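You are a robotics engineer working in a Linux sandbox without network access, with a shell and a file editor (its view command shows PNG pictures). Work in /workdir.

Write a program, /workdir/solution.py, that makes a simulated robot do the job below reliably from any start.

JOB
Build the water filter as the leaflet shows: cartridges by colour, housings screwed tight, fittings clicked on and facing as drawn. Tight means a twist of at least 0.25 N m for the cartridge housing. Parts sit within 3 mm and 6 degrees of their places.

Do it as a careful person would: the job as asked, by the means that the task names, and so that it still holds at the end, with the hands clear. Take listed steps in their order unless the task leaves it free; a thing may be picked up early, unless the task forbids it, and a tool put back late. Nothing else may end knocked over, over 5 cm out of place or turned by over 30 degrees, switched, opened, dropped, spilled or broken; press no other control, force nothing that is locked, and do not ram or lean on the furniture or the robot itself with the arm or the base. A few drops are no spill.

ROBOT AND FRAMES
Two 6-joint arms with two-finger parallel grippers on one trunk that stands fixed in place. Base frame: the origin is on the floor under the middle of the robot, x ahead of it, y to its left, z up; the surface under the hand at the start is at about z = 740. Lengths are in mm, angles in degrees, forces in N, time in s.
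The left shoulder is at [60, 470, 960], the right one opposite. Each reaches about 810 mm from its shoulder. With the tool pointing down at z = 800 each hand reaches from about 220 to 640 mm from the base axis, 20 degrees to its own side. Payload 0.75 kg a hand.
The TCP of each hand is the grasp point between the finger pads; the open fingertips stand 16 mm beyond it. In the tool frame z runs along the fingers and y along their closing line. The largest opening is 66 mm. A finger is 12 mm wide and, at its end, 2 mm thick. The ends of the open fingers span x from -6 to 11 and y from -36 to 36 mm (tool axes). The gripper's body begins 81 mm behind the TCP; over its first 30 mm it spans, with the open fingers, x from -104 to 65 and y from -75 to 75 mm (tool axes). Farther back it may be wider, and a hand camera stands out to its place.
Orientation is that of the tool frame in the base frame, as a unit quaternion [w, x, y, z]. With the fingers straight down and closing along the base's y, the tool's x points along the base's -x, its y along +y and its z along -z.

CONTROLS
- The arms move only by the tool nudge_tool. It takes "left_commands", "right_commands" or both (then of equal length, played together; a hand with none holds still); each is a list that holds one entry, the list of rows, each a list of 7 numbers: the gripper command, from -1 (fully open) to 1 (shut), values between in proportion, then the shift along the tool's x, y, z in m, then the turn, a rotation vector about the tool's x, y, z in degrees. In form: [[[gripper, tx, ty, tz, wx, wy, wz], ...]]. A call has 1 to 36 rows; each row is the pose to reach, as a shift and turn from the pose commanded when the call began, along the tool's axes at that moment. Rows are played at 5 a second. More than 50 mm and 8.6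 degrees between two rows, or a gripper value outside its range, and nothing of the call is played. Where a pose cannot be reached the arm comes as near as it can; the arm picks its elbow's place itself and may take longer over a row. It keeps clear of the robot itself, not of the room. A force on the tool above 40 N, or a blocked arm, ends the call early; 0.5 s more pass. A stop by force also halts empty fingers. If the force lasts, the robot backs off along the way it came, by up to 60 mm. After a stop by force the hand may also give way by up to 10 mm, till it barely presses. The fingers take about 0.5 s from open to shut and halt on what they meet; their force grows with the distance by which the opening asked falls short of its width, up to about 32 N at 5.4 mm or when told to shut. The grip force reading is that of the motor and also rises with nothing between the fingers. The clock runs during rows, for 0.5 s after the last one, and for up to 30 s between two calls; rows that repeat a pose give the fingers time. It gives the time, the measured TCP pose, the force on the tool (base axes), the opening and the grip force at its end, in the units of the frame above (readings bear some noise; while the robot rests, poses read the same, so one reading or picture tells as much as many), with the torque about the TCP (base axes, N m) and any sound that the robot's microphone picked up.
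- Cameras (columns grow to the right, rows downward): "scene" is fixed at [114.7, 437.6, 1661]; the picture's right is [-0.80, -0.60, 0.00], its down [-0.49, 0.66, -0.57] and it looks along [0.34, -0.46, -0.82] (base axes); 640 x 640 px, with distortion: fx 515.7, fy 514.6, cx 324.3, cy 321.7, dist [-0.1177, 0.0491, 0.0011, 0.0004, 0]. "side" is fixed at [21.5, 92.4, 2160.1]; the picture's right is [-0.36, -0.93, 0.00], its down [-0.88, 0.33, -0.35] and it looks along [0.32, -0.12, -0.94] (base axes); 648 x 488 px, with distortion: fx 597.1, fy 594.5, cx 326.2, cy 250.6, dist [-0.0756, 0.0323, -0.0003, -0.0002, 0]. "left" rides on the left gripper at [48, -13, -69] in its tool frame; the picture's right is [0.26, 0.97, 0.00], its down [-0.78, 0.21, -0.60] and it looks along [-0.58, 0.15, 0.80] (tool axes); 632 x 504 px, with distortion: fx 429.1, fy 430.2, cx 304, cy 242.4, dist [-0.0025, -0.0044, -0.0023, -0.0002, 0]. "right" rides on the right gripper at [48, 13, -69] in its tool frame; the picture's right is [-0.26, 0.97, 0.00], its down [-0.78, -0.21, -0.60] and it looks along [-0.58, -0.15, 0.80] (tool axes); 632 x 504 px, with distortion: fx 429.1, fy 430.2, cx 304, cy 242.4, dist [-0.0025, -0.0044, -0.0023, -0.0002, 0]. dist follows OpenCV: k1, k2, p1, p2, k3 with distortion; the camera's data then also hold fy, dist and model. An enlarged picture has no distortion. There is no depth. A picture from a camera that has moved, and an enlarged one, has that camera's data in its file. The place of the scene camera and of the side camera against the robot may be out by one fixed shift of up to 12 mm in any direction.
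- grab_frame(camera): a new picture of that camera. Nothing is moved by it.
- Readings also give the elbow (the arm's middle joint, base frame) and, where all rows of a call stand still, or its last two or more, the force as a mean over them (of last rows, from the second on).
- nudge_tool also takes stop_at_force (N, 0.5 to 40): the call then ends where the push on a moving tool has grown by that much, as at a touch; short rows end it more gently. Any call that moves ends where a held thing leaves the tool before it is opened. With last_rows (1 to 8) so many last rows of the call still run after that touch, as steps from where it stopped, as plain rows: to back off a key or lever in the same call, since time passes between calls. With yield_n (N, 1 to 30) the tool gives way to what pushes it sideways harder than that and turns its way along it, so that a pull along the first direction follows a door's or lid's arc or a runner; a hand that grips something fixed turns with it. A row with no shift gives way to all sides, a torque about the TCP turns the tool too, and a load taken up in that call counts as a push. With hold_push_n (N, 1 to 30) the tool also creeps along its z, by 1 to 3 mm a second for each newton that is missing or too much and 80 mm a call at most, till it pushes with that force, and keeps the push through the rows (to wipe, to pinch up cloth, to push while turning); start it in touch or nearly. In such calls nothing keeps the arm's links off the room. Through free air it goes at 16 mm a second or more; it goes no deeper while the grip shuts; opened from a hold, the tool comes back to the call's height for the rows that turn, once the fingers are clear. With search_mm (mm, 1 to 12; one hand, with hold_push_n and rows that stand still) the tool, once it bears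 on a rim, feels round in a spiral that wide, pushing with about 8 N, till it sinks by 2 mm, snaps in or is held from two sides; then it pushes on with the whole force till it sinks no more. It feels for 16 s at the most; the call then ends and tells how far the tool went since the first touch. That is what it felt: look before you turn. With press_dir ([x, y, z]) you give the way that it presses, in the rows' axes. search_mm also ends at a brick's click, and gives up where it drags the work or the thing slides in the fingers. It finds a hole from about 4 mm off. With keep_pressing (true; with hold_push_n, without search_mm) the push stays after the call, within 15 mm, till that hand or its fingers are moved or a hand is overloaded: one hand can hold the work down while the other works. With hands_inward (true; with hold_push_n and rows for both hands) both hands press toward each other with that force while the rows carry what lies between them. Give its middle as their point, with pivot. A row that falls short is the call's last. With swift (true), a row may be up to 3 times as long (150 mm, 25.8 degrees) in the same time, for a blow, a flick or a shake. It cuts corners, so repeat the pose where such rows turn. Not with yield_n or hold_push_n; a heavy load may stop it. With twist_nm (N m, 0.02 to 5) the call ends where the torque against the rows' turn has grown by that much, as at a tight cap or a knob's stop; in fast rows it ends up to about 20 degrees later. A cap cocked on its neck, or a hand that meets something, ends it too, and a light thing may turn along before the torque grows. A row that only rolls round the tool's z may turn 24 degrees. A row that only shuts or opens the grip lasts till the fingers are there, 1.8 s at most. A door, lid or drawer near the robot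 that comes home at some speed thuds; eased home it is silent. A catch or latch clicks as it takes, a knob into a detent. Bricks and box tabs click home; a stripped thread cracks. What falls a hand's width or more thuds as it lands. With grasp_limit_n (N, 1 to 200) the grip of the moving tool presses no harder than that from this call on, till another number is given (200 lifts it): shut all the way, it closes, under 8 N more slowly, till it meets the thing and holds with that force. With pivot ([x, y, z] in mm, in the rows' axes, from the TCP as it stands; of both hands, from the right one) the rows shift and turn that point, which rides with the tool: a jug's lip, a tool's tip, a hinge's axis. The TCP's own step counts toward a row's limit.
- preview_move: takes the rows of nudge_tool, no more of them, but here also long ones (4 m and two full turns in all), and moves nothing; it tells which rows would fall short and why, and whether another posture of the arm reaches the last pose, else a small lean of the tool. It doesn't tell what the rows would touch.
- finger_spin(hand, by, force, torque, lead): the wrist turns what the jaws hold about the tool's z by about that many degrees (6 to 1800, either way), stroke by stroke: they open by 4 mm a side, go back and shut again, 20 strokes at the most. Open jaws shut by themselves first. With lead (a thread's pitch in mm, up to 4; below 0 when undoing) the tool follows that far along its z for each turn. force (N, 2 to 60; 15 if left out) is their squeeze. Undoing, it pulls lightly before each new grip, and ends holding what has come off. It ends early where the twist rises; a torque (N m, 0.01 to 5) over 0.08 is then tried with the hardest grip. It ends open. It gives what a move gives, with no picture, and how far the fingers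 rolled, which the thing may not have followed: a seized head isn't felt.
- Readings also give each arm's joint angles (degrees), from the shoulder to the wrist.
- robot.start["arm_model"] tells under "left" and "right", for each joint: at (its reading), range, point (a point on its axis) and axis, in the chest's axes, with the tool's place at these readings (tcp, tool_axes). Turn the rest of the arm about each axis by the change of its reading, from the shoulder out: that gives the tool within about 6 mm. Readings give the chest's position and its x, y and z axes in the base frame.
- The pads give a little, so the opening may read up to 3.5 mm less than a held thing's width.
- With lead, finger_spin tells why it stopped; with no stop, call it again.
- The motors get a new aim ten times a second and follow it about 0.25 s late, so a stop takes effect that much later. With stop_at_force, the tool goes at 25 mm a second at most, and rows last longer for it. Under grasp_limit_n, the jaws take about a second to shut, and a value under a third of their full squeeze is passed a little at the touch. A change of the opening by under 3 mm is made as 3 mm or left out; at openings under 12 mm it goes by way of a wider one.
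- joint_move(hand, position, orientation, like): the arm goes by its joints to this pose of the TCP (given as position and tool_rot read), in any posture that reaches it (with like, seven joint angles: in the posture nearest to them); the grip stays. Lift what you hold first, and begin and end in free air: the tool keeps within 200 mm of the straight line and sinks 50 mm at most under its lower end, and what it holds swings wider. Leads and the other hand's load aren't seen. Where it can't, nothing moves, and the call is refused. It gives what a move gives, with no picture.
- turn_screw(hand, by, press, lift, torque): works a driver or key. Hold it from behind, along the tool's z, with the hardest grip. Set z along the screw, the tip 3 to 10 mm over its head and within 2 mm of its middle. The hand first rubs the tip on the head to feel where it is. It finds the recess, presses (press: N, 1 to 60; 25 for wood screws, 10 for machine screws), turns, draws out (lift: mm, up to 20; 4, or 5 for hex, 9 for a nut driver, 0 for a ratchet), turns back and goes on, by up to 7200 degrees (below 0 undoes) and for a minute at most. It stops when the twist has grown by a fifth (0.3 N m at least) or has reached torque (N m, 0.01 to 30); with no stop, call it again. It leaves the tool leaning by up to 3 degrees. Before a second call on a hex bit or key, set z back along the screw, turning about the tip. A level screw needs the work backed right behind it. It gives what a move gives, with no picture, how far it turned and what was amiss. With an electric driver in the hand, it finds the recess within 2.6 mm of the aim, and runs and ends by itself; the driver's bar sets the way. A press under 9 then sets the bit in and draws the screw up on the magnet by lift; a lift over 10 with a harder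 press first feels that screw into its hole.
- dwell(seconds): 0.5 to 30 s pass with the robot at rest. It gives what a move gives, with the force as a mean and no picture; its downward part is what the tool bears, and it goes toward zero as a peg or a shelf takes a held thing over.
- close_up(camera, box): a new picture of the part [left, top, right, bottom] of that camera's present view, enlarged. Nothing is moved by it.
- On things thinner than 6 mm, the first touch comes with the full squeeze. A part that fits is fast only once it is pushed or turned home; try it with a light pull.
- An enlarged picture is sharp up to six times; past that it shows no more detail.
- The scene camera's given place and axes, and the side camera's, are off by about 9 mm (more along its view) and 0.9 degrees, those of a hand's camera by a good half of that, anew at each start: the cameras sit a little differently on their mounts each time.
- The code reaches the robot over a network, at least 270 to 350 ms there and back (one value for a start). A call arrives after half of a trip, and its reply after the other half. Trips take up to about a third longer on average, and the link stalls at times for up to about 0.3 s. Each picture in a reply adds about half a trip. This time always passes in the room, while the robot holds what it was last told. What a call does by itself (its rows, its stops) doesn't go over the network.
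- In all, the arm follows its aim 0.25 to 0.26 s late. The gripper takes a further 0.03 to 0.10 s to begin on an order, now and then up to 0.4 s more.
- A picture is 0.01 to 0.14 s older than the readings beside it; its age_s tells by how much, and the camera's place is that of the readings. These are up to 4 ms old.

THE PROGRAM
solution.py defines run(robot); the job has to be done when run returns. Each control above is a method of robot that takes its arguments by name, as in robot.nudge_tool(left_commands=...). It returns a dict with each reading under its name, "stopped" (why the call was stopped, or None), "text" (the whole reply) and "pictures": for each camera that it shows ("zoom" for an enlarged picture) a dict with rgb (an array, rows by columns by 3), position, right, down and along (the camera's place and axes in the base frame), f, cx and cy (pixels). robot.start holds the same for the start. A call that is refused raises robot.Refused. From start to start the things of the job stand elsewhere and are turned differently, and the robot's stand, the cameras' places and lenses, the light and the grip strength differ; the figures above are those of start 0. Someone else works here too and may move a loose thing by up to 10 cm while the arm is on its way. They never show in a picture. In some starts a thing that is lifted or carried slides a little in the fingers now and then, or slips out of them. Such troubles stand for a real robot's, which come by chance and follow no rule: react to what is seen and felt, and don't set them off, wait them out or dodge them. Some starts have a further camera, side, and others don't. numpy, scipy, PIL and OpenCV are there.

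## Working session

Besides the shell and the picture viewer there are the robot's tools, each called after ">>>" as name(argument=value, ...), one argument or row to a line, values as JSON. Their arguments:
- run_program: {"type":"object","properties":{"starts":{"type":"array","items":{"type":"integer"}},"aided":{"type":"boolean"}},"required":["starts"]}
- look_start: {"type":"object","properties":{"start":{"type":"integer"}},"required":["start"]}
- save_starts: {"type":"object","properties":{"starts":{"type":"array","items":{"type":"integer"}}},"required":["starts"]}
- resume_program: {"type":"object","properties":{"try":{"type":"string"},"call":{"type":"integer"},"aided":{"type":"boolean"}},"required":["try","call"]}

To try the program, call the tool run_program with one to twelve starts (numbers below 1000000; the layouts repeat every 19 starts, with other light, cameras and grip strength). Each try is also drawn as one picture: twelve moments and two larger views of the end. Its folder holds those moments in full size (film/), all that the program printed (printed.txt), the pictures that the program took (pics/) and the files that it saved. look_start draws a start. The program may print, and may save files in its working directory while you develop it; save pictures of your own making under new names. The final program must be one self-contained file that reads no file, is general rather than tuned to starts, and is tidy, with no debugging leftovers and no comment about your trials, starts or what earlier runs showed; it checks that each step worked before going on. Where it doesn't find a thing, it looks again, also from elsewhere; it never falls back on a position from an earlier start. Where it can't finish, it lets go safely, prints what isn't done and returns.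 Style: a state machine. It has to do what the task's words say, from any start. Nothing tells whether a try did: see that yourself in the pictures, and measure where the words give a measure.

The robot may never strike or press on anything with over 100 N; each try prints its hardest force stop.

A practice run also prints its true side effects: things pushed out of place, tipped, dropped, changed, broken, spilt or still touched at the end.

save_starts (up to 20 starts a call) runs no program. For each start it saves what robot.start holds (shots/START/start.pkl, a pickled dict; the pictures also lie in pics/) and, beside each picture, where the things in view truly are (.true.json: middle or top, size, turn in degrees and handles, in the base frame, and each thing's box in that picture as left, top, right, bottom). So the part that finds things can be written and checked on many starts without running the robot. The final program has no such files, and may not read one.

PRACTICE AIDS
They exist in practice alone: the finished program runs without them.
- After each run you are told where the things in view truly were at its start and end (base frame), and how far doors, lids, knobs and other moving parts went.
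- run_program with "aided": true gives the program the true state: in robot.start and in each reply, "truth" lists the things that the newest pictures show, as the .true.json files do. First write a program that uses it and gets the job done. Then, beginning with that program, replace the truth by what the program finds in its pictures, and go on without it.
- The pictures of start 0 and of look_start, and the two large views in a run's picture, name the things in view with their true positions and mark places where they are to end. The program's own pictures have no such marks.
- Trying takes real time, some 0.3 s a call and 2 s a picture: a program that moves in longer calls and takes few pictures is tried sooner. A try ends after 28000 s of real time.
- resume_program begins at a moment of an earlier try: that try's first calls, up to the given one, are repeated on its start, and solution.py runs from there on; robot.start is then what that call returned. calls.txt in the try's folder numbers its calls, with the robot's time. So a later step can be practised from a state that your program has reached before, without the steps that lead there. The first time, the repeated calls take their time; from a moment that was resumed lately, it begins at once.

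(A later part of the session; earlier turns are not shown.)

```bash
cd /workdir; cat src/j_skills.py
```

```text
# ---------------------------------------------------------------- skills

PARK = np.array([0, -50, 125, 0, 90, 0.0])
SURVEY = np.array([[19, 21, 72, -46, 95, -109], [7, 24, 59, -23, 102, -57], [-2, 4, 84, -11, 113, -24],
                   [-14, 9, 81, 27, 89, 102], [11, 17, 74, 27, 57, 95], [19, -11, 113, 45, 53, 82],
                   [42, 20, 66, 24, 99, 53], [20, 6, 88, 27, 103, 10]], float)
HELD = np.array([1.5] * 3 + [2.0] * 3)
SWAYING = np.array([1.0] * 3 + [0.25] * 3)
SLIPPED = np.array([0.2] * 3 + [0.1] * 3)
SEATED = np.array([0.3] * 3 + [0.5, 0.5, 0.1])
FIXED = np.array([0.4, 0.4, 1, 8, 8, 4])
PECKS = np.vstack([np.zeros((4, 3)), round_z(0, 120, 240, 60, 180, 300) * 1.5])
SQUEEZE = {"seal": 10.0}
TIGHT = 0.38


def ascent(hand, q, level):
    """Joint readings on the way straight up to a level, the wrist kept as it is."""
    path = [q]
    while (rise := level - forward(hand, path[-1])[2, 3]) > 3 and len(path) < 20:
        J = jacobian(hand, path[-1])[:3, :3]
        step = np.linalg.solve(J.T @ J + 0.01 * np.eye(3), J[2] * min(rise, 25))
        path.append(np.r_[np.clip(path[-1][:3] + step, *JOINT_RANGE[:3].T), q[3:]])
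    return path


class Worker:
    """What the robot does with one arm at a time, while the other is parked."""

    def __init__(self, robot):
        self.rig, self.world = Rig(robot), World()
        self.arms = list(self.rig.arms.values())
        self.load = self.hold = self.gripped = None
        self.scene_known = False

    # Getting about

    def use(self, arm):
        if arm is not self.arm:
            self.travel(PARK)
            self.arm = arm

    def travel(self, goal):
        """Goes to joint readings: up, across at the lowest level that is clear, and down."""
        arm, hand = self.arm, self.arm.hand
        if joint_margin(goal) < -4:
            raise Mishap("a pose is out of reach")
        cloud = hand_cloud(hand, round(arm.width))[0]
        if self.load:
            cloud = np.vstack([cloud, apply(inverse(self.hold), self.load.shape.cloud)])
        terrain, routes = Terrain(self.world), []
        for level in np.arange(TABLE + 40, TABLE + 400, 25):
            up, down = ascent(hand, arm.q, level), ascent(hand, goal, level)
            across = np.linspace(up[-1], down[-1], int(stride(hand, up[-1], down[-1], 15)) + 2)
            gap = min(terrain.gap(apply(arm.tool_at(across), cloud), 3).min(), forearm_gap(hand, across, terrain).min())
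            routes.append((gap - 0.01 * level, up[1:] + down[::-1]))
            if gap > 25:
                break
        arm.follow(max(routes, key=lambda route: route[0])[1])

    def look_from(self, postures):
        views = []
        for q in postures:
            self.travel(q)
            views.append(self.arm.look())
        return views

    def look_round(self, point, count):
        """Pictures of a place from as different sides as the arm can get to."""
        arm, terrain = self.arm, Terrain(self.world)
        q = viewpoints(arm, point, [250, 320], [10, 25, 40, 52])
        tools = arm.tool_at(q)
        q = q[(tools[:, 2, 3] > TABLE + 165) & (tools[:, 0, 3] < 600) & (q[:, 2] < 138) & (q[:, 4] > 20)
              & (abs(q[:, 3]) < 100) & (abs(q[:, 5]) < 130)]
        q = q[terrain.gap(apply(arm.tool_at(q), arm.shape.cloud[::5]), 3).min(1, initial=99) > 25]
        chosen, tour = [], [arm.q]
        for _ in range(min(count, len(q))):
            apart = np.min([norm((q - other) * [2, 2, 1.5, 1, 1, 0.6]) for other in chosen or tour], 0)
            chosen.append(q[apart.argmax() if chosen else apart.argmin()])
        while chosen:
            tour.append(chosen.pop(np.argmin([abs(other - tour[-1]).max() for other in chosen])))
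        return self.look_from(tour[1:])

    # Looking closely

    def view_load(self):
        """A picture of the load. The faucet's thin, mirroring tube is better seen from afar, unless the arm hides it."""
        if self.load.kind == "faucet" and self.scene_known:
            view = self.rig.overlook(apply(self.load_pose, Z * 50), 120)
            outline = Outline(view, self.load.shape, self.load_pose, self.world.others())
            if len(outline) > 0.3 * outline.whole:
                return view
        return self.arm.look()

    def observe(self, thing, expected):
        """The pose of a loose thing that should rest before the hand's camera. So near, a standing faucet
        shows too little of its spout to tell how it is turned."""
        views, others, kind = [self.arm.look()], self.world.others(thing), thing.kind
        if kind == "faucet" and expected[2, 2] > 0.9:
            fit = fit_pose(views, thing.shape, expected, np.r_[PINNED[:5], 3], others, pivot=Z * 7)
        elif (fit := judge(views, kind, expected, others)).quality < 0.7:
            floor = np.r_[apply(expected, thing.shape.centre)[:2], apply(expected, thing.shape.cloud)[:, 2].min()]
            starts = [(expected, range(-30, 31, 6))] + [(shifted(rest, floor), range(0, 360, 10)) for rest in RESTS[kind]]
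            fits = [judge(views, kind, T, others, 25, (0,) if kind in ROUND and abs(T[2, 2]) > 0.99 else turns)
                    for T, turns in starts]
            fit = rocked(views, kind, max([fit, *fits], key=lambda other: other.quality + 0.08 * (other is fit) + 0.1 * (
                colouring(views, thing.shape, other.pose, others) + (norm(difference(expected, other.pose)[3:]) < 40))), others)
        thing.pose = fit.pose if fit.quality > 0.45 else None
        if thing.pose is None:
            raise Mishap(f"the {kind} is not where it was")
        return fit.pose

    def observe_on_pin(self, thing, host, local):
        """Finds from several sides how a fitting stands on a pin of its host."""
        world = self.world
        views = self.look_round(thing.centre, 4)
        (world.locate_base if host is world.base else world.locate_stand)(views)
        fit = Fit(None) if host.pose is None else facing(views, thing.shape, host.pose @ local, world.others(thing))
        thing.pose = fit.pose if fit.quality > 0.55 else None
        if thing.pose is None:
            raise Mishap(f"the {thing.kind} is not on its pin")

    def regard_load(self, view):
        """Finds how the load sits in the fingers: as it was gripped, unless it has clearly slid or turned."""
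        kind, shape, tool, others = self.load.kind, self.load.shape, self.arm.tool, self.world.others()
        grip, anchor = apply(self.gripped, TIP / 2), tool @ inverse(self.gripped)
        fit = fit_pose([view], shape, self.load_pose, SWAYING if view.far else HELD, others, anchor=anchor, pivot=grip)
        if view.far:
            starts = [moved(anchor, np.r_[view.pose[:3, :2] @ shift, turn], apply(anchor, grip))
                      for shift in ((0, 0), (3, 0), (-3, 0), (0, 3), (0, -3)) for turn in (0 * Z, *np.eye(3) * 6, *np.eye(3) * -6)]
            fit = max([fit, *(fit_pose([view], shape, T, SWAYING, others, anchor=anchor, pivot=grip) for T in starts)],
                      key=lambda fit: fit.quality - 0.012 * norm(difference(anchor, fit.pose, grip)))
        elif fit.quality < (0.4 if kind == "faucet" else 0.9):
            slips = product((-5, 0, 5), (-4, 0, 4), (-15, 0, 15)) if fit.quality < 0.7 else product([0], [0], (-8, 0, 8))
            starts = [tool @ moved(np.eye(4), np.array([x, 0, z, 0, turn, 0.0]), TIP / 2) @ inverse(self.hold)
                      for x, z, turn in slips]
            starts += [self.load_pose @ pose(R=about(2, turn)) for turn in (-10, -5, 5, 10) if kind in FACING]
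            slid = max([fit, *(fit_pose([view], shape, T, SLIPPED, others, pivot=grip) for T in starts)],
                       key=lambda other: other.quality + 0.05 * (other is fit) - 0.006 * norm(difference(fit.pose, other.pose, grip)))
            if slid is not fit and slid.quality > (0.7 if kind == "faucet" else 0.45):
                fit, self.gripped = slid, inverse(slid.pose) @ tool
        if fit.quality > 0.4:
            self.hold = inverse(fit.pose) @ tool
        elif fit.seen > 0.4:
            raise Mishap(f"the {kind} is not seen in the fingers")

    def regard_host(self, view, host):
        """The pose, as this view has it, of the base or of another thing that takes a part."""
        others = self.world.others(host) + ([(self.load.shape, self.load_pose)] if self.load else [])
        fit = fit_pose([view], host.shape, host.pose, FIXED, others, reach=5)
        if fit.quality < 0.55 and fit.seen < 0.15:
            return host.pose
        if fit.quality < 0.55:
            starts = search([view], host.shape, host.pose, 25, range(-6, 7, 2), others)
            pushed = best(fit_pose([view], host.shape, T, FIXED / 4, others) for _, T in starts)
            fit = pushed if pushed.quality > fit.quality + 0.15 else fit
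        if fit.quality < 0.35:
            host.pose = None if host.kind == "stand" else host.pose
            raise Mishap(f"the {host.kind} is not where it was")
        shift = norm(apply(fit.pose, host.shape.cloud) - apply(host.pose, host.shape.cloud)).max()
        if host is self.world.base and shift > 2.5:
            self.world.move_base(fit.pose)
        elif host.kind == "stand" and shift > 4:
            host.pose = levelled(fit.pose, TABLE)
        return fit.pose

    def inspect(self, views, thing, wanted, released):
        """The fit of a part that has been let go, and whether it sits as wanted."""
        others = self.world.others(thing)
        fit = fit_pose(views, thing.shape, wanted, SEATED, others)
        if fit.quality < 0.75:
            askew = [moved(wanted, np.r_[0, 0, 7, tilt * 15], wanted[:3, 3]) for tilt in round_z(*range(0, 360, 45))]
            other = best(fit_pose(views, thing.shape, T, SLIPPED / 4, others) for T in (released, *askew))
            fit = other if other.quality > fit.quality + 0.15 else fit
        miss = difference(wanted, fit.pose)[:3]
        if thing.kind == "housing":
            miss[2] -= np.clip(miss[2], 0, 6)
        return fit, fit.quality > 0.45 and norm(miss) < 2.4 and angle(wanted[:3, 2], fit.pose[:3, 2]) < 5

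    def line_up(self, host, local):
        """Looks at the load and at its host; returns the pose that the load is to get."""
        view = self.view_load()
        self.regard_load(view)
        return self.regard_host(view, host) @ local

    # Handling

    @property
    def load_pose(self):
        return self.arm.tool @ inverse(self.hold)

    def height_over(self, target):
        return self.load_pose[2, 3] - target[2, 3]

    def bring(self, target, shift, within=(1.5, 2)):
        self.arm.settle(shifted(target, shift) @ self.hold, inverse(self.hold)[:3, 3], within)

    def lower(self, target, height, force=0.0):
        self.arm.glide(shifted(target, Z * height) @ self.hold, free=False, push=-Z * force)

    def grip(self, thing, transfer):
        """Takes hold of a thing, unless it rests so differently that the move has to be planned anew."""
        self.use(transfer.arm)
        arm = self.arm
        self.rig.clicked = False
        arm.jaws(transfer.opening)
        self.travel(arm.joints(transfer.source @ transfer.hold @ pose(-Z * BACK)))
        source = self.observe(thing, transfer.source)
        change = difference(transfer.source, source, thing.shape.centre)
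        if norm(change[:3]) > 7 or norm(change[3:]) > 9:
            return False
        tool = source @ transfer.hold
        arm.settle(tool @ pose(-Z * BACK / 2), within=(2.5, 4), way=tool[:3, 2])
        arm.settle(tool, within=(1.6, 1.2), way=tool[:3, 2])
        arm.jaws(0, SQUEEZE.get(thing.kind, 200.0), 6)
        if not -4.5 < arm.width - transfer.width < 3:
            self.let_go(transfer.opening)
            raise Mishap(f"the fingers missed the {thing.kind}")
        offset = inverse(transfer.hold) @ inverse(source) @ arm.tool
        self.hold = self.gripped = transfer.hold @ pose(-Y * offset[1, 3]) @ offset
        self.load, thing.pose = thing, None
        return True

    def lift(self):
        """Draws the load straight off what it rests on."""
        arm, source = self.arm, self.load_pose
        if self.load.travel and source[2, 2] > 0.99:
            arm.glide(levelled(source, source[2, 3] + 2) @ self.hold, free=False)
        arm.glide(shifted(arm.tool, Z * (self.load.travel + 25)))
        self.load.travel = 0.0
        self.regard_load(self.view_load())

    def let_go(self, opening):
        arm = self.arm
        if self.load:
            self.load.pose, self.load = self.load_pose, None
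        arm.jaws(opening, rows=4)
        arm.glide(arm.tool @ pose(-Z * BACK))

    def back_off(self):
        """Lets go of whatever is between the fingers; a load that hangs in the air is lowered first."""
        arm = self.arm
        if self.load:
            drop = Terrain(self.world).gap(apply(self.load_pose, self.load.shape.cloud), 0).min()
            arm.glide(shifted(arm.tool, -Z * max(drop - 3, 0)), free=False)
        if self.load or arm.tool[2, 3] < TABLE + 160:
            lost = self.load
            self.let_go(min(arm.width + 12, OPEN))
            if lost:
                lost.pose = None

    def carry(self, transfer):
        """Brings the load over its place; returns the pose chosen there."""
        terrain = Terrain(self.world, transfer.places.host)
        places = Places([transfer.poses], transfer.places.travel)
        holds = np.array([self.hold, transfer.hold])
        actual, planned = places.costs(self.arm, holds, np.full(2, transfer.opening), terrain)[0].T
        tools = transfer.poses @ self.hold
        cost = np.minimum(actual, planned + 2 + posture_cost(self.arm, tools)
                          + posture_cost(self.arm, shifted(tools, Z * (places.travel + 25))))
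        if cost.min() == np.inf:
            raise Mishap(f"the {self.load.kind} sits badly in the fingers")
        target = transfer.poses[cost.argmin()]
        self.travel(self.arm.joints(shifted(target, Z * (places.travel + 25)) @ self.hold))
        return target

    def set_down(self, target):
        self.regard_load(self.view_load())
        self.bring(target, Z * 6, (3, 3))
        self.lower(target, -3)
        self.arm.relax()

    def sink(self, target):
        """Lowers the load bit by bit till it rests on something; returns its height over the target."""
        height = self.height_over(target)
        while height > -2 and self.height_over(target) < height + 3.2:
            height = max(height - 5.5, -2)
            self.lower(target, height)
        return self.height_over(target)

    def insert(self, host, local, travel, entry):
        """Lowers the load onto or into its host; it is clear of it at travel, and fits closely below entry."""
        target = self.line_up(host, local)
        for height in sorted({travel, entry}, reverse=True):
            self.bring(target, Z * (height + 6))
            target = self.line_up(host, local)
        inside = entry / 2 if self.load.kind in CLICKING else min(4, 0.55 * entry)
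        for count, peck in enumerate(PECKS):
            self.bring(target, peck + Z * (entry + 3.5), (1.8, 1.8))
            if self.sink(shifted(target, peck)) > entry - 3 and count % 3 == 2:
                self.arm.seek()
                if self.height_over(target) < entry - 3:
                    self.sink(target)
            if self.height_over(target) < inside:
                return target
            if self.load.kind == "faucet":
                felt = shifted(self.load_pose, Z * np.clip(entry + 0.5 - self.height_over(target), -3, 3))
                self.hold = inverse(felt) @ self.arm.tool
            self.arm.glide(shifted(target, Z * (entry + 7)) @ self.hold)
            self.gripped = self.hold
            target = self.line_up(host, local)
        raise Mishap(f"the {self.load.kind} does not go on")

    def push_home(self, target, forces):
        """Pushes with one force after the other till the load clicks; the fingers may slide down on it."""
        target = pose(np.r_[self.load_pose[:2, 3], target[2, 3]], target[:3, :3])
        for force in forces:
            if not self.rig.clicked:
                self.lower(target, min(self.height_over(target) - 1, -3), force)

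    def poise_seal(self, local):
        """Holds the seal level over its boss, the inner fingertip just clear of the boss's top."""
        base = self.world.base
        self.bring(self.line_up(base, local), Z * 16)
        target = self.line_up(base, local)
        lowest = apply(target @ self.hold, fingers_shape(6).cloud)[:, 2].min()
        self.arm.settle(shifted(target, Z * (TABLE + DECK + 15.6 - lowest)) @ self.hold, inverse(self.hold)[:3, 3],
                        (0.8, 1.8), tries=8)

    def press_seal(self, seal, local, force):
        """Comes down with a finger on each side of the boss, one over the high side of a seal that has
        wedged on it, and presses the seal onto the deck."""
        base, high = self.world.base, unit(seal.pose[:3, 2] * [-1, -1, 0])
        R = (about(2, np.arange(0, 360, 15))[:, None] @ about(1, np.arange(130, 231, 10))).reshape(-1, 3, 3)
        along = R[:, :, 1] @ high
        tools = pose(apply(base.pose, local[:3, 3]) + 5 * high - 6.7 * along[:, None] * R[:, :, 1] - R @ TIP, R)
        terrain = Terrain(self.world, seal)
        cost = np.array([tool_cost(arm, shifted(tools, Z * 22), 48, 28, terrain) + 4 * (1 - along ** 2)
                         + 0.5 * (arm is not self.arm) for arm in self.arms])
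        if cost.min() == np.inf:
            raise Mishap("no arm can press the seal")
        hand, index = np.unravel_index(cost.argmin(), cost.shape)
        self.use(self.arms[hand])
        arm, tool = self.arm, tools[index]
        arm.jaws(48)
        self.travel(arm.joints(shifted(tool, Z * 50)))
        arm.settle(shifted(tool, Z * 36), within=(3, 4))
        tool = inverse(base.pose) @ tool
        tool = self.regard_host(arm.look(), base) @ tool
        arm.settle(shifted(tool, Z * 26), within=(0.9, 3), tries=6)
        arm.glide(shifted(tool, Z * 6), free=False)
        arm.glide(shifted(arm.tool, -Z * 3), free=False, push=-Z * force)
        arm.glide(arm.tool @ pose(-Z * BACK))

    def best_stroke(self, housing):
        """The arm and the tool poses of a long and easy clockwise stroke on a housing's cap."""
        holds = grasps("housing")[0] @ pose(X * TIP[0])
        holds = holds[(holds[:, 2, 3] > 90) & (holds[:, 2, 2] < -0.6)]
        poses = equivalents("housing", housing.pose)[::-1]
        terrain, options = Terrain(self.world, housing), []
        for arm, count in product(self.arms, (19, 13, 10, 7, 5)):
            windows = (np.arange(len(poses))[:, None] + np.arange(count)) % len(poses)
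            cost = Places([poses]).costs(arm, holds, np.full(len(holds), OPEN), terrain)[0][windows].max(1)
            q = arm.joints(poses[:, None] @ holds)[windows]
            cost[~(abs(np.diff(q, axis=1)).max((1, 3)) < 25)] = np.inf
            start, hold = np.unravel_index(cost.argmin(), cost.shape)
            options.append((cost.min() + 25 / count + 0.5 * (arm is not self.arm), arm, poses[windows[start]] @ holds[hold]))
        cost, arm, tools = min(options, key=lambda option: option[0])
        if cost == np.inf:
            raise Mishap("no arm can turn the housing")
        return arm, inverse(housing.pose) @ tools

    def screw(self, housing):
        """Turns a housing stroke by stroke; tells whether it has come tight."""
        arm, stroke = self.best_stroke(housing)
        self.use(arm)
        arm.jaws(OPEN)
        self.travel(arm.joints(housing.pose @ stroke[0] @ pose(-Z * BACK)))
        place = levelled(self.regard_host(arm.look(), housing), housing.pose[2, 3] + 3)
        arm.settle(place @ stroke[0] @ pose(-Z * BACK / 2), within=(1.5, 3))
        twists, tight = [], False
        for turned_so_far in range(0, 1200, 10 * len(stroke) - 10):
            arm.settle(place @ stroke[0], within=(1.2, 2))
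            arm.jaws(0, rows=5)
            if abs(arm.width - 55) > 4:
                raise Mishap("the fingers missed the housing")
            place = self.centred(place)
            tools = place @ stroke
            done, tight = self.turn(tools, 3 if turned_so_far < 450 else 1, twists)
            arm.relax()
            place = self.centred(place)
            arm.jaws(OPEN)
            if tight:
                break
            arm.follow(arm.joints(place @ stroke[done::-1]))
        arm.glide(arm.tool @ pose(-Z * BACK))
        return tight

    def centred(self, place):
        """A place moved to midway between the shut fingers."""
        tool = self.arm.tool
        across = unit(tool[:3, 1] * [1, 1, 0])
        return shifted(place, across * np.clip((tool[:3, 3] - place[:3, 3]) @ across, -3, 3))

    def turn(self, tools, pace, twists):
        """One stroke, so many poses at a time, under a light push. The twist is measured against that
        of the free thread; returns the last pose reached and whether the twist was that of a tight one."""
        path = [moved(a, difference(a, b) * share, a[:3, 3]) for a, b in zip(tools, tools[1:]) for share in (0.5, 1)]
        for first in range(0, len(path), 2 * pace):
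            self.arm.follow(self.arm.joints(np.array(path[first:first + 2 * pace])), push=-Z * 3)
            twists.append(self.arm.torque[2])
            over = np.array(twists[-3:]) - min(np.median(twists), 0.2)
            if over[-1] > TIGHT or (len(over) == 3 and over.min() > 0.75 * TIGHT):
                return first // 2, True
        return len(tools) - 1, False
```

```bash
cd /workdir; cat src/f_arm.py src/h_world.py
```

```text
# ---------------------------------------------------------------- the arms

ERROR_SPREAD = np.array([2.0] * 6 + [4.0] * 3 + [0.5] * 3 + [4.0] * 3 + [0.3] * 3)
JOINT_STIFFNESS = np.array([43, 265, 227, 78, 37, 10.4])
RUN_UP = np.array([0.2, 0.6, 0.7, 0.4, 0.5, 0.4])


class Mishap(Exception):
    """Something did not go as planned."""


def slack(hand, q):
    """Middle and half width of the band in which each joint rests beside its aim."""
    T, elbow, wrist, axes = chain(hand, q)
    reach = (np.array([elbow, wrist, T[:3, 3]]) - SHOULDER[hand])[:, :2] @ unit((wrist - SHOULDER[hand])[:2])
    shoulder = max(reach @ [1.1e-3, 1.55e-3, 1.0e-3], 0.4)
    forearm = (reach - reach[0]) @ [0, 1.55e-3, 1.0e-3]
    roll, pitch = axes[3:5] @ np.cross(Z, T[:3, 2])
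    middle = np.array([0, 0.15 + 0.93 * shoulder, 0.36 * forearm, 0.44 * roll, 0.06 + 0.24 * pitch, 0])
    return middle, np.array([0.15, 0.3 + 0.61 * shoulder, 0.45, 0.12, 0.2, 0.13])


def stride(hand, a, b, pace):
    """How many rows a move of the joints takes, at so many mm to the row."""
    T = forward(hand, np.linspace(a, b, 9))
    steps = difference(T[:-1], T[1:]) * 8
    return max(norm(steps[:, :3]).max() / pace, norm(steps[:, 3:]).max() / 7.5, abs(b - a).max() / 9)


class Arm:
    """One arm: its readings, the errors of these readings, and moves that allow for its friction."""

    def __init__(self, rig, hand):
        self.rig, self.hand = rig, hand
        self.errors = np.zeros(18)
        self.grip = -1.0
        self.read(rig.robot.start)
        self.aim, self.doubt = self.q, 1.0
        self.mount = inverse(forward(hand, self.q)) @ View(rig.robot.start["pictures"][hand]).given

    def read(self, reply):
        """Takes the joint angles, sharpened by the finer reading of the pose."""
        w, x, y, z = reply[self.hand + "_tool_rot"]
        T = pose(reply[self.hand + "_position"], Rotation.from_quat([x, y, z, w]).as_matrix())
        q = np.delete(np.array(reply[self.hand + "_joint angles"], float), 2)
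        weight = np.array([20, 20, 20, 12, 12, 12.0])
        J = jacobian(self.hand, q) * weight[:, None]
        miss = difference(forward(self.hand, q), T) * weight
        self.q = q + np.linalg.solve(J.T @ J + 900 * np.eye(6), J.T @ miss)
        self.width = reply[self.hand + "_grip_width"]
        self.force = np.array(reply[self.hand + "_contact_force"])
        self.torque = np.array(reply[self.hand + "_ft_torque"])

    def stand(self, errors):
        return moved(np.eye(4), errors[12:], SHOULDER[self.hand])

    def tool_at(self, q, errors=None):
        errors = self.errors if errors is None else errors
        return self.stand(errors) @ forward(self.hand, q + errors[:6])

    def lens(self, errors=None):
        """The pose of the hand's camera in the tool frame."""
        return moved(self.mount, (self.errors if errors is None else errors)[6:12], self.mount[:3, 3])

    def camera_at(self, q):
        return self.tool_at(q) @ self.lens()

    def joints(self, T):
        """The joint readings at which the tool truly has these poses."""
        return joints_for(self.hand, inverse(self.stand(self.errors)) @ T) - self.errors[:6]

    @property
    def tool(self):
        return self.tool_at(self.q)

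    @property
    def shape(self):
        return hand_shape(self.hand, round(self.width))

    @property
    def screens(self):
        """The hand and the links, as things that may hide others."""
        joints = [SHOULDER[self.hand], *chain(self.hand, self.q)[1:3]]
        links = [Cylinder(pose(a, align(Z, unit(b - a))), 40, -20, norm(b - a) + 20) for a, b in zip(joints, joints[1:])]
        return [(self.shape, self.tool), (Shape(solids=links).finish(), np.eye(4))]

    def look(self):
        """A picture from the hand's camera."""
        view = View(self.rig.call("grab_frame", camera=self.hand)["pictures"][self.hand])
        view.arm, view.q, view.pose = self, self.q, self.camera_at(self.q)
        view.screens = [(fingers_shape(round(self.width)), self.tool)]
        return view

    def send(self, aims, **options):
        """Plays joint aims as rows; a stop on the way is a mishap."""
        for first in range(0, len(aims), 36):
            part = np.array(aims[first:first + 36])
            steps = inverse(forward(self.hand, self.aim)) @ forward(self.hand, part)
            rows = np.c_[np.full(len(part), self.grip), steps[:, :3, 3] / 1000, rot_vector(steps)]
            reply = self.rig.call("nudge_tool", **{self.hand + "_commands": [rows.tolist()]}, **options)
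            self.aim = part[-1]
            if reply["stopped"] or "out of reach" in reply["text"]:
                self.aim, self.doubt = self.q - slack(self.hand, self.q)[0], 8.0
                raise Mishap(reply["stopped"] or "the arm fell short")

    def follow(self, path, pace=35.0, push=None, free=True, **options):
        """Goes through joint readings, each aim set past the friction; push is a force on top of that."""
        if not (joint_margin(np.array(path)) > -4).all():
            raise Mishap("a pose is out of reach")
        middle, half = slack(self.hand, self.q)
        side = np.clip((self.aim + middle - self.q) / half, -1, 1)
        aims, last = [self.aim], self.q

        def head_for(q):
            middle, half = slack(self.hand, q)
            aim = q - middle + half * side
            if push is not None:
                aim += push @ jacobian(self.hand, q)[:3] / 1000 / np.radians(np.radians(JOINT_STIFFNESS))
            count = max(stride(self.hand, aims[-1], aim, 42 if push is None else 14), stride(self.hand, last, q, pace))
            aims.extend(np.linspace(aims[-1], aim, int(count) + 2)[1:])

        for index, q in enumerate(path):
            moving = abs(q - last) > 0.05
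            side = np.where(moving, np.sign(q - last), side)
            if index == 0:
                head_for(last)
            head_for(q)
            last = q
        self.doubt += 0.08 + min(abs(last - self.q).max() / 40, 1)
        self.send(aims[1:] + aims[-1:], **options)
        if free and push is None:
            middle, half = slack(self.hand, self.q)
            found = (self.aim + middle - self.q) / half
            self.doubt /= 1 + self.doubt
            self.aim = self.aim + self.doubt * half * (np.where(moving, side, np.clip(found, -1, 1)) - found)

    def line(self, T, step=8.0):
        """Joint readings along the straight way to a tool pose."""
        start = self.tool
        way = difference(start, T)
        count = int(max(norm(way[:3]) / step, norm(way[3:]) / 5)) + 1
        return self.joints(np.array([moved(start, way * k / count, start[:3, 3]) for k in range(1, count + 1)]))

    def glide(self, T, step=8.0, **options):
        self.follow(self.line(T, step), **options)

    def settle(self, T, point=TIP, within=(0.9, 1.5), way=-Z, tries=4):
        """Brings a point of the tool within (level, height) of a pose. Each try takes the same run-up,
        so that every joint ends on a known side of its friction."""
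        goal = self.joints(T)
        run_up = self.joints(shifted(T, -5 * way)) - goal
        run_up = np.where(run_up < 0, -1, 1) * np.maximum(abs(run_up), RUN_UP)
        for _ in range(tries):
            miss = difference(self.tool, T, point)
            if norm(miss[:2]) < within[0] and abs(miss[2]) < within[1] and norm(miss[3:]) < 0.9:
                return
            self.follow([*self.line(self.tool_at(goal + run_up)), goal])
        if norm(difference(self.tool, T, point)[:3]) > 6:
            raise Mishap("the hand is held up")

    def relax(self):
        """Takes the aim back to where friction alone holds the joints."""
        middle, half = slack(self.hand, self.q)
        aim = self.q - middle + np.clip(self.aim + middle - self.q, -half, half) / 2
        self.send(np.linspace(self.aim, aim, int(stride(self.hand, self.aim, aim, 42)) + 2)[1:])

    def seek(self):
        """Lets the robot feel round for a hole under the load. Only a stop tells where that leaves the aim,
        so a seek in vain is followed by a light touch."""
        down = -forward(self.hand, self.aim)[2, :3]
        with suppress(Mishap):
            self.send([self.aim] * 6, hold_push_n=6, search_mm=4, press_dir=down.tolist())
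            self.send([joints_for(self.hand, shifted(forward(self.hand, self.aim), -Z * depth)) for depth in (3, 6, 9)],
                      stop_at_force=0.5)
            self.aim, self.doubt = self.q, 8.0

    def jaws(self, width, limit=200.0, rows=3):
        self.grip = float(np.clip(1 - 2 * width / OPEN, -1, 1))
        self.send([self.aim] * rows, grasp_limit_n=limit)


class Rig:
    """The robot, with both arms kept up to date by every reply."""

    def __init__(self, robot):
        self.robot, self.clicked = robot, False
        self.arms = {hand: Arm(self, hand) for hand in HANDS}
        self.scene = View(robot.start["pictures"]["scene"])

    def call(self, control, **arguments):
        try:
            reply = getattr(self.robot, control)(**arguments)
        except self.robot.Refused as refusal:
            raise Mishap(f"a call was refused: {refusal}") from refusal
        self.clicked |= bool(re.search("heard.*(snap|click)", reply["text"]))
        for arm in self.arms.values():
            if arm.hand + "_position" in reply:
                arm.read(reply)
        return reply

    def overlook(self, point, radius):
        """An enlarged picture from the scene camera of what lies round a point."""
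        scene = self.scene
        half = scene.size * np.clip(radius * scene.scale(point) / scene.size.min(), 1 / 12, 0.45)
        middle = np.clip(scene.pixels(point), half, scene.size - half)
        box = np.r_[middle - half, middle + half].round().astype(int).tolist()
        view = View(self.call("close_up", camera="scene", box=box)["pictures"]["zoom"])
        view.pose, view.far = scene.pose, True
        view.screens = [screen for arm in self.arms.values() for screen in arm.screens]
        return view


# ---------------------------------------------------------------- what is where

KIT = ["base", "leaflet", "rack", "seal", "housing", "plug", "cap", "gauge", "strainer", "resin", "carbon",
       "sediment", "elbow", "faucet", "stand", "collar"]
FIXTURES = {"base", "leaflet", "rack", "stand"}
FLOORS = {"seal": (0, 24), "faucet": (0, 7)}
STANDING = np.array([0.01, 0.01, 2, 8, 8, 0.01])
PINNED = np.array([0.5, 0.5, 0.3, 0.15, 0.15, 0.01])
LYING = np.array([0.01, 0.01, 0.1, 0.03, 0.03, 0.01])


def judge(views, kind, T, others, reach=0.0, turns=(0,)):
    """Fits a resting thing in the views that show it best; its quality is the mean of their own fits."""
    shape = SHAPES[kind]
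    stiffness = STANDING if abs(T[2, 2]) > 0.99 and kind != "faucet" else LYING
    centre = apply(T, shape.centre)
    views = [view for view in views if view.inside(view.pixels(centre), -shape.size * view.scale(centre) / 2)]
    outlines = [Outline(view, shape, T, others) for view in views]
    worth = [len(o) ** 2 / o.whole * np.sqrt(o.view.scale(centre)) for o in outlines]
    views = [views[i] for i in np.argsort(worth)[::-1][:4] if worth[i] > 0.3 * max(worth)]
    if views and reach:
        T = search(views, shape, T, reach, turns, others, 1)[0][1]
    fit = fit_pose(views, shape, T, stiffness, others, reach=6, rounds=5)
    if fit.quality > 0.15:
        fit = fit_pose(views, shape, fit.pose, stiffness, others, anchor=T, rounds=4)
        fits = [fit_pose([view], shape, fit.pose, np.full(6, 0.3), others, reach=3, rounds=3) for view in views]
        fit.seen = sum(own.seen for own in fits)
        fit.quality = sum(own.quality * own.seen for own in fits) / (fit.seen + 0.1)
    return fit


def rocked(views, kind, fit, others):
    """A poor fit of a lying thing tried again with the thing tipped a little: it may rest on something."""
    if fit.pose[2, 2] > 0.9 or not 0.35 < fit.quality < 0.75:
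        return fit
    shape = SHAPES[kind]
    tipped = [moved(fit.pose, np.r_[0, 0, 0, axis * 9], apply(fit.pose, shape.centre)) for axis in round_z(*range(0, 360, 60))]
    other = best(judge(views, kind, shifted(T, Z * (TABLE - apply(T, shape.cloud)[:, 2].min())), others, 5) for T in tipped)
    return other if other.quality > fit.quality + 0.03 else fit


def colouring(views, shape, T, others):
    """How well a shape at a pose has its colours."""
    marks = np.concatenate([view.shows(shape, T, others) for view in views])
    return marks.sum() / (len(marks) + 1)


def facing(views, shape, place, others):
    """The fit of a thing that stands on a pin, where it may have turned any way and may lean a little."""
    poses = place @ pose(R=about(2, np.arange(0, 360, 5))) @ np.array([np.eye(4), LEANING])[:, None]
    scores = np.array([[search(views, shape, T, 2.5, (0,), others, 1)[0][0] for T in row] for row in poses])
    peaks = scores * (scores >= np.roll(scores, 1, 1)) * (scores >= np.roll(scores, -1, 1))
    fits = []
    for T in poses.reshape(-1, 4, 4)[np.argsort(-peaks, None)[:6]]:
        T = fit_pose(views, shape, T, PINNED, others, reach=6, pivot=Z * 7).pose
        own = [fit_pose([view], shape, T, PINNED, others, reach=3, rounds=5, pivot=Z * 7) for view in views]
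        sure = np.array([fit.quality ** 2 / (np.linalg.inv(fit.information + np.diag(PINNED))[5, 5] + 0.3) for fit in own])
        turn = sure @ [difference(T, fit.pose)[5] for fit in own] / (sure.sum() + 1e-6)
        seen = sum(fit.seen for fit in own)
        fits.append(Fit(turned(T, turn), sum(fit.quality * fit.seen for fit in own) / (seen + 0.1), seen))
    return max(fits, key=lambda fit: fit.quality + 0.3 * colouring(views, shape, fit.pose, others))


class Thing:
    """A thing of the kit; it has no pose while it is lost or held, and a seat once it is mounted."""

    def __init__(self, kind):
        self.kind, self.shape = kind, SHAPES[kind]
        self.pose = self.seat = None
        self.travel = 0.0

    @property
    def centre(self):
        return apply(self.pose, self.shape.centre)


class World:
    """The things on the table, as far as they are known."""

    def __init__(self):
        self.things = [Thing(kind) for kind in KIT for _ in range(COUNTS.get(kind, 1))]
        self.base = self.things[0]
        self.inland = None

    @property
    def surveyed(self):
        return self.inland is not None

    def of(self, kind):
        return [thing for thing in self.things if thing.kind == kind]

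    def known(self, *but):
        return [thing for thing in self.things if thing.pose is not None and thing not in but]

    def loose(self, *but):
        return [thing for thing in self.known(*but) if not thing.seat and thing.kind not in FIXTURES]

    def missing(self):
        return {thing for thing in self.things if thing.pose is None}

    def others(self, *but):
        return [(thing.shape, thing.pose) for thing in self.known(*but)]

    def move_base(self, T):
        self.base.pose = levelled(T, TABLE)
        for thing in self.known():
            if thing.seat:
                thing.pose = thing.seat.pose(self.base.pose)

    def overlaps(self, shape, T):
        points = apply(T, shape.marks[::3, :3])
        return any((other.distance(apply(inverse(P), points)) < -1).mean() > 0.12 for other, P in self.others()
                   if norm(apply(P, other.centre) - apply(T, shape.centre)) < other.size + shape.size)

    def covers(self, thing):
        """The loose things that lie on a thing."""
        points = apply(thing.pose, thing.shape.cloud)
        return [other for other in self.loose(thing) if other.centre[2] > thing.centre[2] - 6
                and other.shape.hides(apply(inverse(other.pose), points),
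                                      apply(inverse(other.pose), thing.centre + Z * 1e5), 0).any()]

    def locate_base(self, views):
        """Follows the base if it has been pushed."""
        fit = judge(views, "base", self.base.pose, self.others(self.base), 12, range(-4, 5, 2))
        if fit.seen > 0.3:
            base = fit.pose if fit.quality > 0.5 else spot_base(views)
            if base is not None and norm(difference(self.base.pose, base) * [1, 1, 0, 0, 0, 3]) > 1.5:
                self.move_base(base)

    def locate_stand(self, views):
        """Follows the faucet's stand likewise; if it is not near its place, it is lost."""
        stand = self.of("stand")[0]
        if stand.pose is not None:
            fit = judge(views, "stand", stand.pose, self.others(stand), 15)
            if fit.seen > 0.7:
                stand.pose = levelled(fit.pose, TABLE) if fit.quality > 0.4 else None

    def review(self, views):
        """Brings all things up to date; one that is not in its place is lost."""
        self.locate_base(views)
        self.locate_stand(views)
        for thing in self.loose():
            fit = judge(views, thing.kind, thing.pose, self.others(thing))
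            if fit.seen > 0.7:
                thing.pose = fit.pose if fit.quality > 0.45 else None

    def find(self, views, anywhere=False, least=0.48):
        """Looks over the table for things that have no pose; with anywhere, also on the base and the rack."""
        overhead = Overhead(views)
        if not self.surveyed:
            self.inland = overhead.table(self.base.pose[:3, 3])
        explained = set(self.of("rack") + self.of("faucet") + [self.base] * anywhere)
        for kind in KIT:
            wanted = [thing for thing in self.of(kind) if thing.pose is None]
            if wanted:
                for thing in set(self.known()) - explained:
                    overhead.explain(thing.shape, thing.pose)
                    explained.add(thing)
                for fit in self.sightings(overhead, kind, len(wanted), anywhere):
                    if wanted and fit.quality > least and not self.overlaps(SHAPES[kind], fit.pose):
                        thing = wanted.pop()
                        thing.pose = rocked(views, kind, fit, self.others()).pose
                        if kind == "faucet" and thing.pose[2, 2] > 0.9:
                            thing.travel = STAND_PIN

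    def sightings(self, overhead, kind, count, anywhere):
        """Fits of a kind of thing at its likeliest places, best first."""
        free = PLACES[..., 0] > self.base.pose[0, 3] + 100 if kind == "leaflet" else self.inland > 20
        floors = [(TABLE + height, free) for height in FLOORS.get(kind, (0,))]
        for host, height in ((self.base, DECK), (self.of("rack")[0], 16)):
            if anywhere and kind not in FIXTURES and host.pose is not None:
                level = np.dstack([PLACES, np.full(free.shape, TABLE + 8)])
                floors.append((TABLE + height, host.shape.distance(apply(inverse(host.pose), level)) < 0))
        rests = [1, 2] if kind == "faucet" else range(len(RESTS[kind]))
        reach, turns, more = (18, range(-15, 16, 5), 9) if kind == "faucet" else (0, (), 5)
        guesses = [guess for rest in rests for floor, where in floors
                   for guess in overhead.candidates(kind, rest, more + count, where, floor)]
        guesses = [(score, T) for score, T in guesses if score > 0.15 and not self.overlaps(SHAPES[kind], T)]
        guesses.sort(key=lambda guess: -guess[0])
        stand = self.of("stand")[0].pose
        if kind == "faucet" and stand is not None:
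            guesses[1:1] = [(0.5, stand @ ON_STAND @ pose(R=about(2, turn)) @ LEANING) for turn in range(0, 360, 20)]
        fits = [(score, judge(overhead.views, kind, T, self.others(), reach, turns))
                for score, T in guesses[:5 * more] if score > 0.4 * guesses[0][0]]
        fits.sort(key=lambda pair: -pair[1].quality - 0.3 * pair[0] - 0.08 * (pair[1].pose[2, 2] > 0.99))
        return [fit for _, fit in fits]


class Terrain:
    """Height maps of the things and the robot's deck, widened by four margins; beside the table may be walls."""

    def __init__(self, world, *but, more=()):
        height = np.full(np.multiply(PLACES.shape[:2], 2), 0 if world.surveyed else 130, np.float32)
        for shape, T in [*world.others(*but), *more]:
            points = apply(T, shape.cloud)
            rows, columns = cells(np.array([points.min(0) - 2, points.max(0) + 4]), 2)
            patch = height[slice(*rows), slice(*columns)]
            if patch.size:
                places = (np.moveaxis(np.indices(patch.shape), 0, -1) + [rows[0], columns[0]]) * CELL / 2 + CORNER
                places = np.c_[places.reshape(-1, 2), np.full(patch.size, TABLE)]
                into = inverse(T)
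                top = shape.crossing(apply(into, places), apply(into, places.mean(0) + Z * 1e5), 0) * 1e5
                np.maximum(patch, top.reshape(patch.shape), out=patch, casting="unsafe")
        along = world.inland[60:120].any(0) if world.surveyed else abs(PLACES[0, :, 1]) < 640
        beside = cv2.dilate(np.uint8(along)[None], np.ones((1, 19)))[0] == 0
        height[np.repeat(PLACES[:, 0, 0] < 188, 2)] = 110
        height[:, np.repeat(beside, 2)] = 900
        self.maps = TABLE + np.array([cv2.dilate(height, cv2.getStructuringElement(cv2.MORPH_ELLIPSE, (size, size)))
                                      for size in (3, 5, 11, 21)])
        self.room = cv2.distanceTransform(np.uint8(height == 0), cv2.DIST_L2, 5) * CELL / 2

    def gap(self, points, margin):
        """How far points are above the map of a margin."""
        return points[..., 2] - self.maps[(margin, *cells(points, 2))]
```

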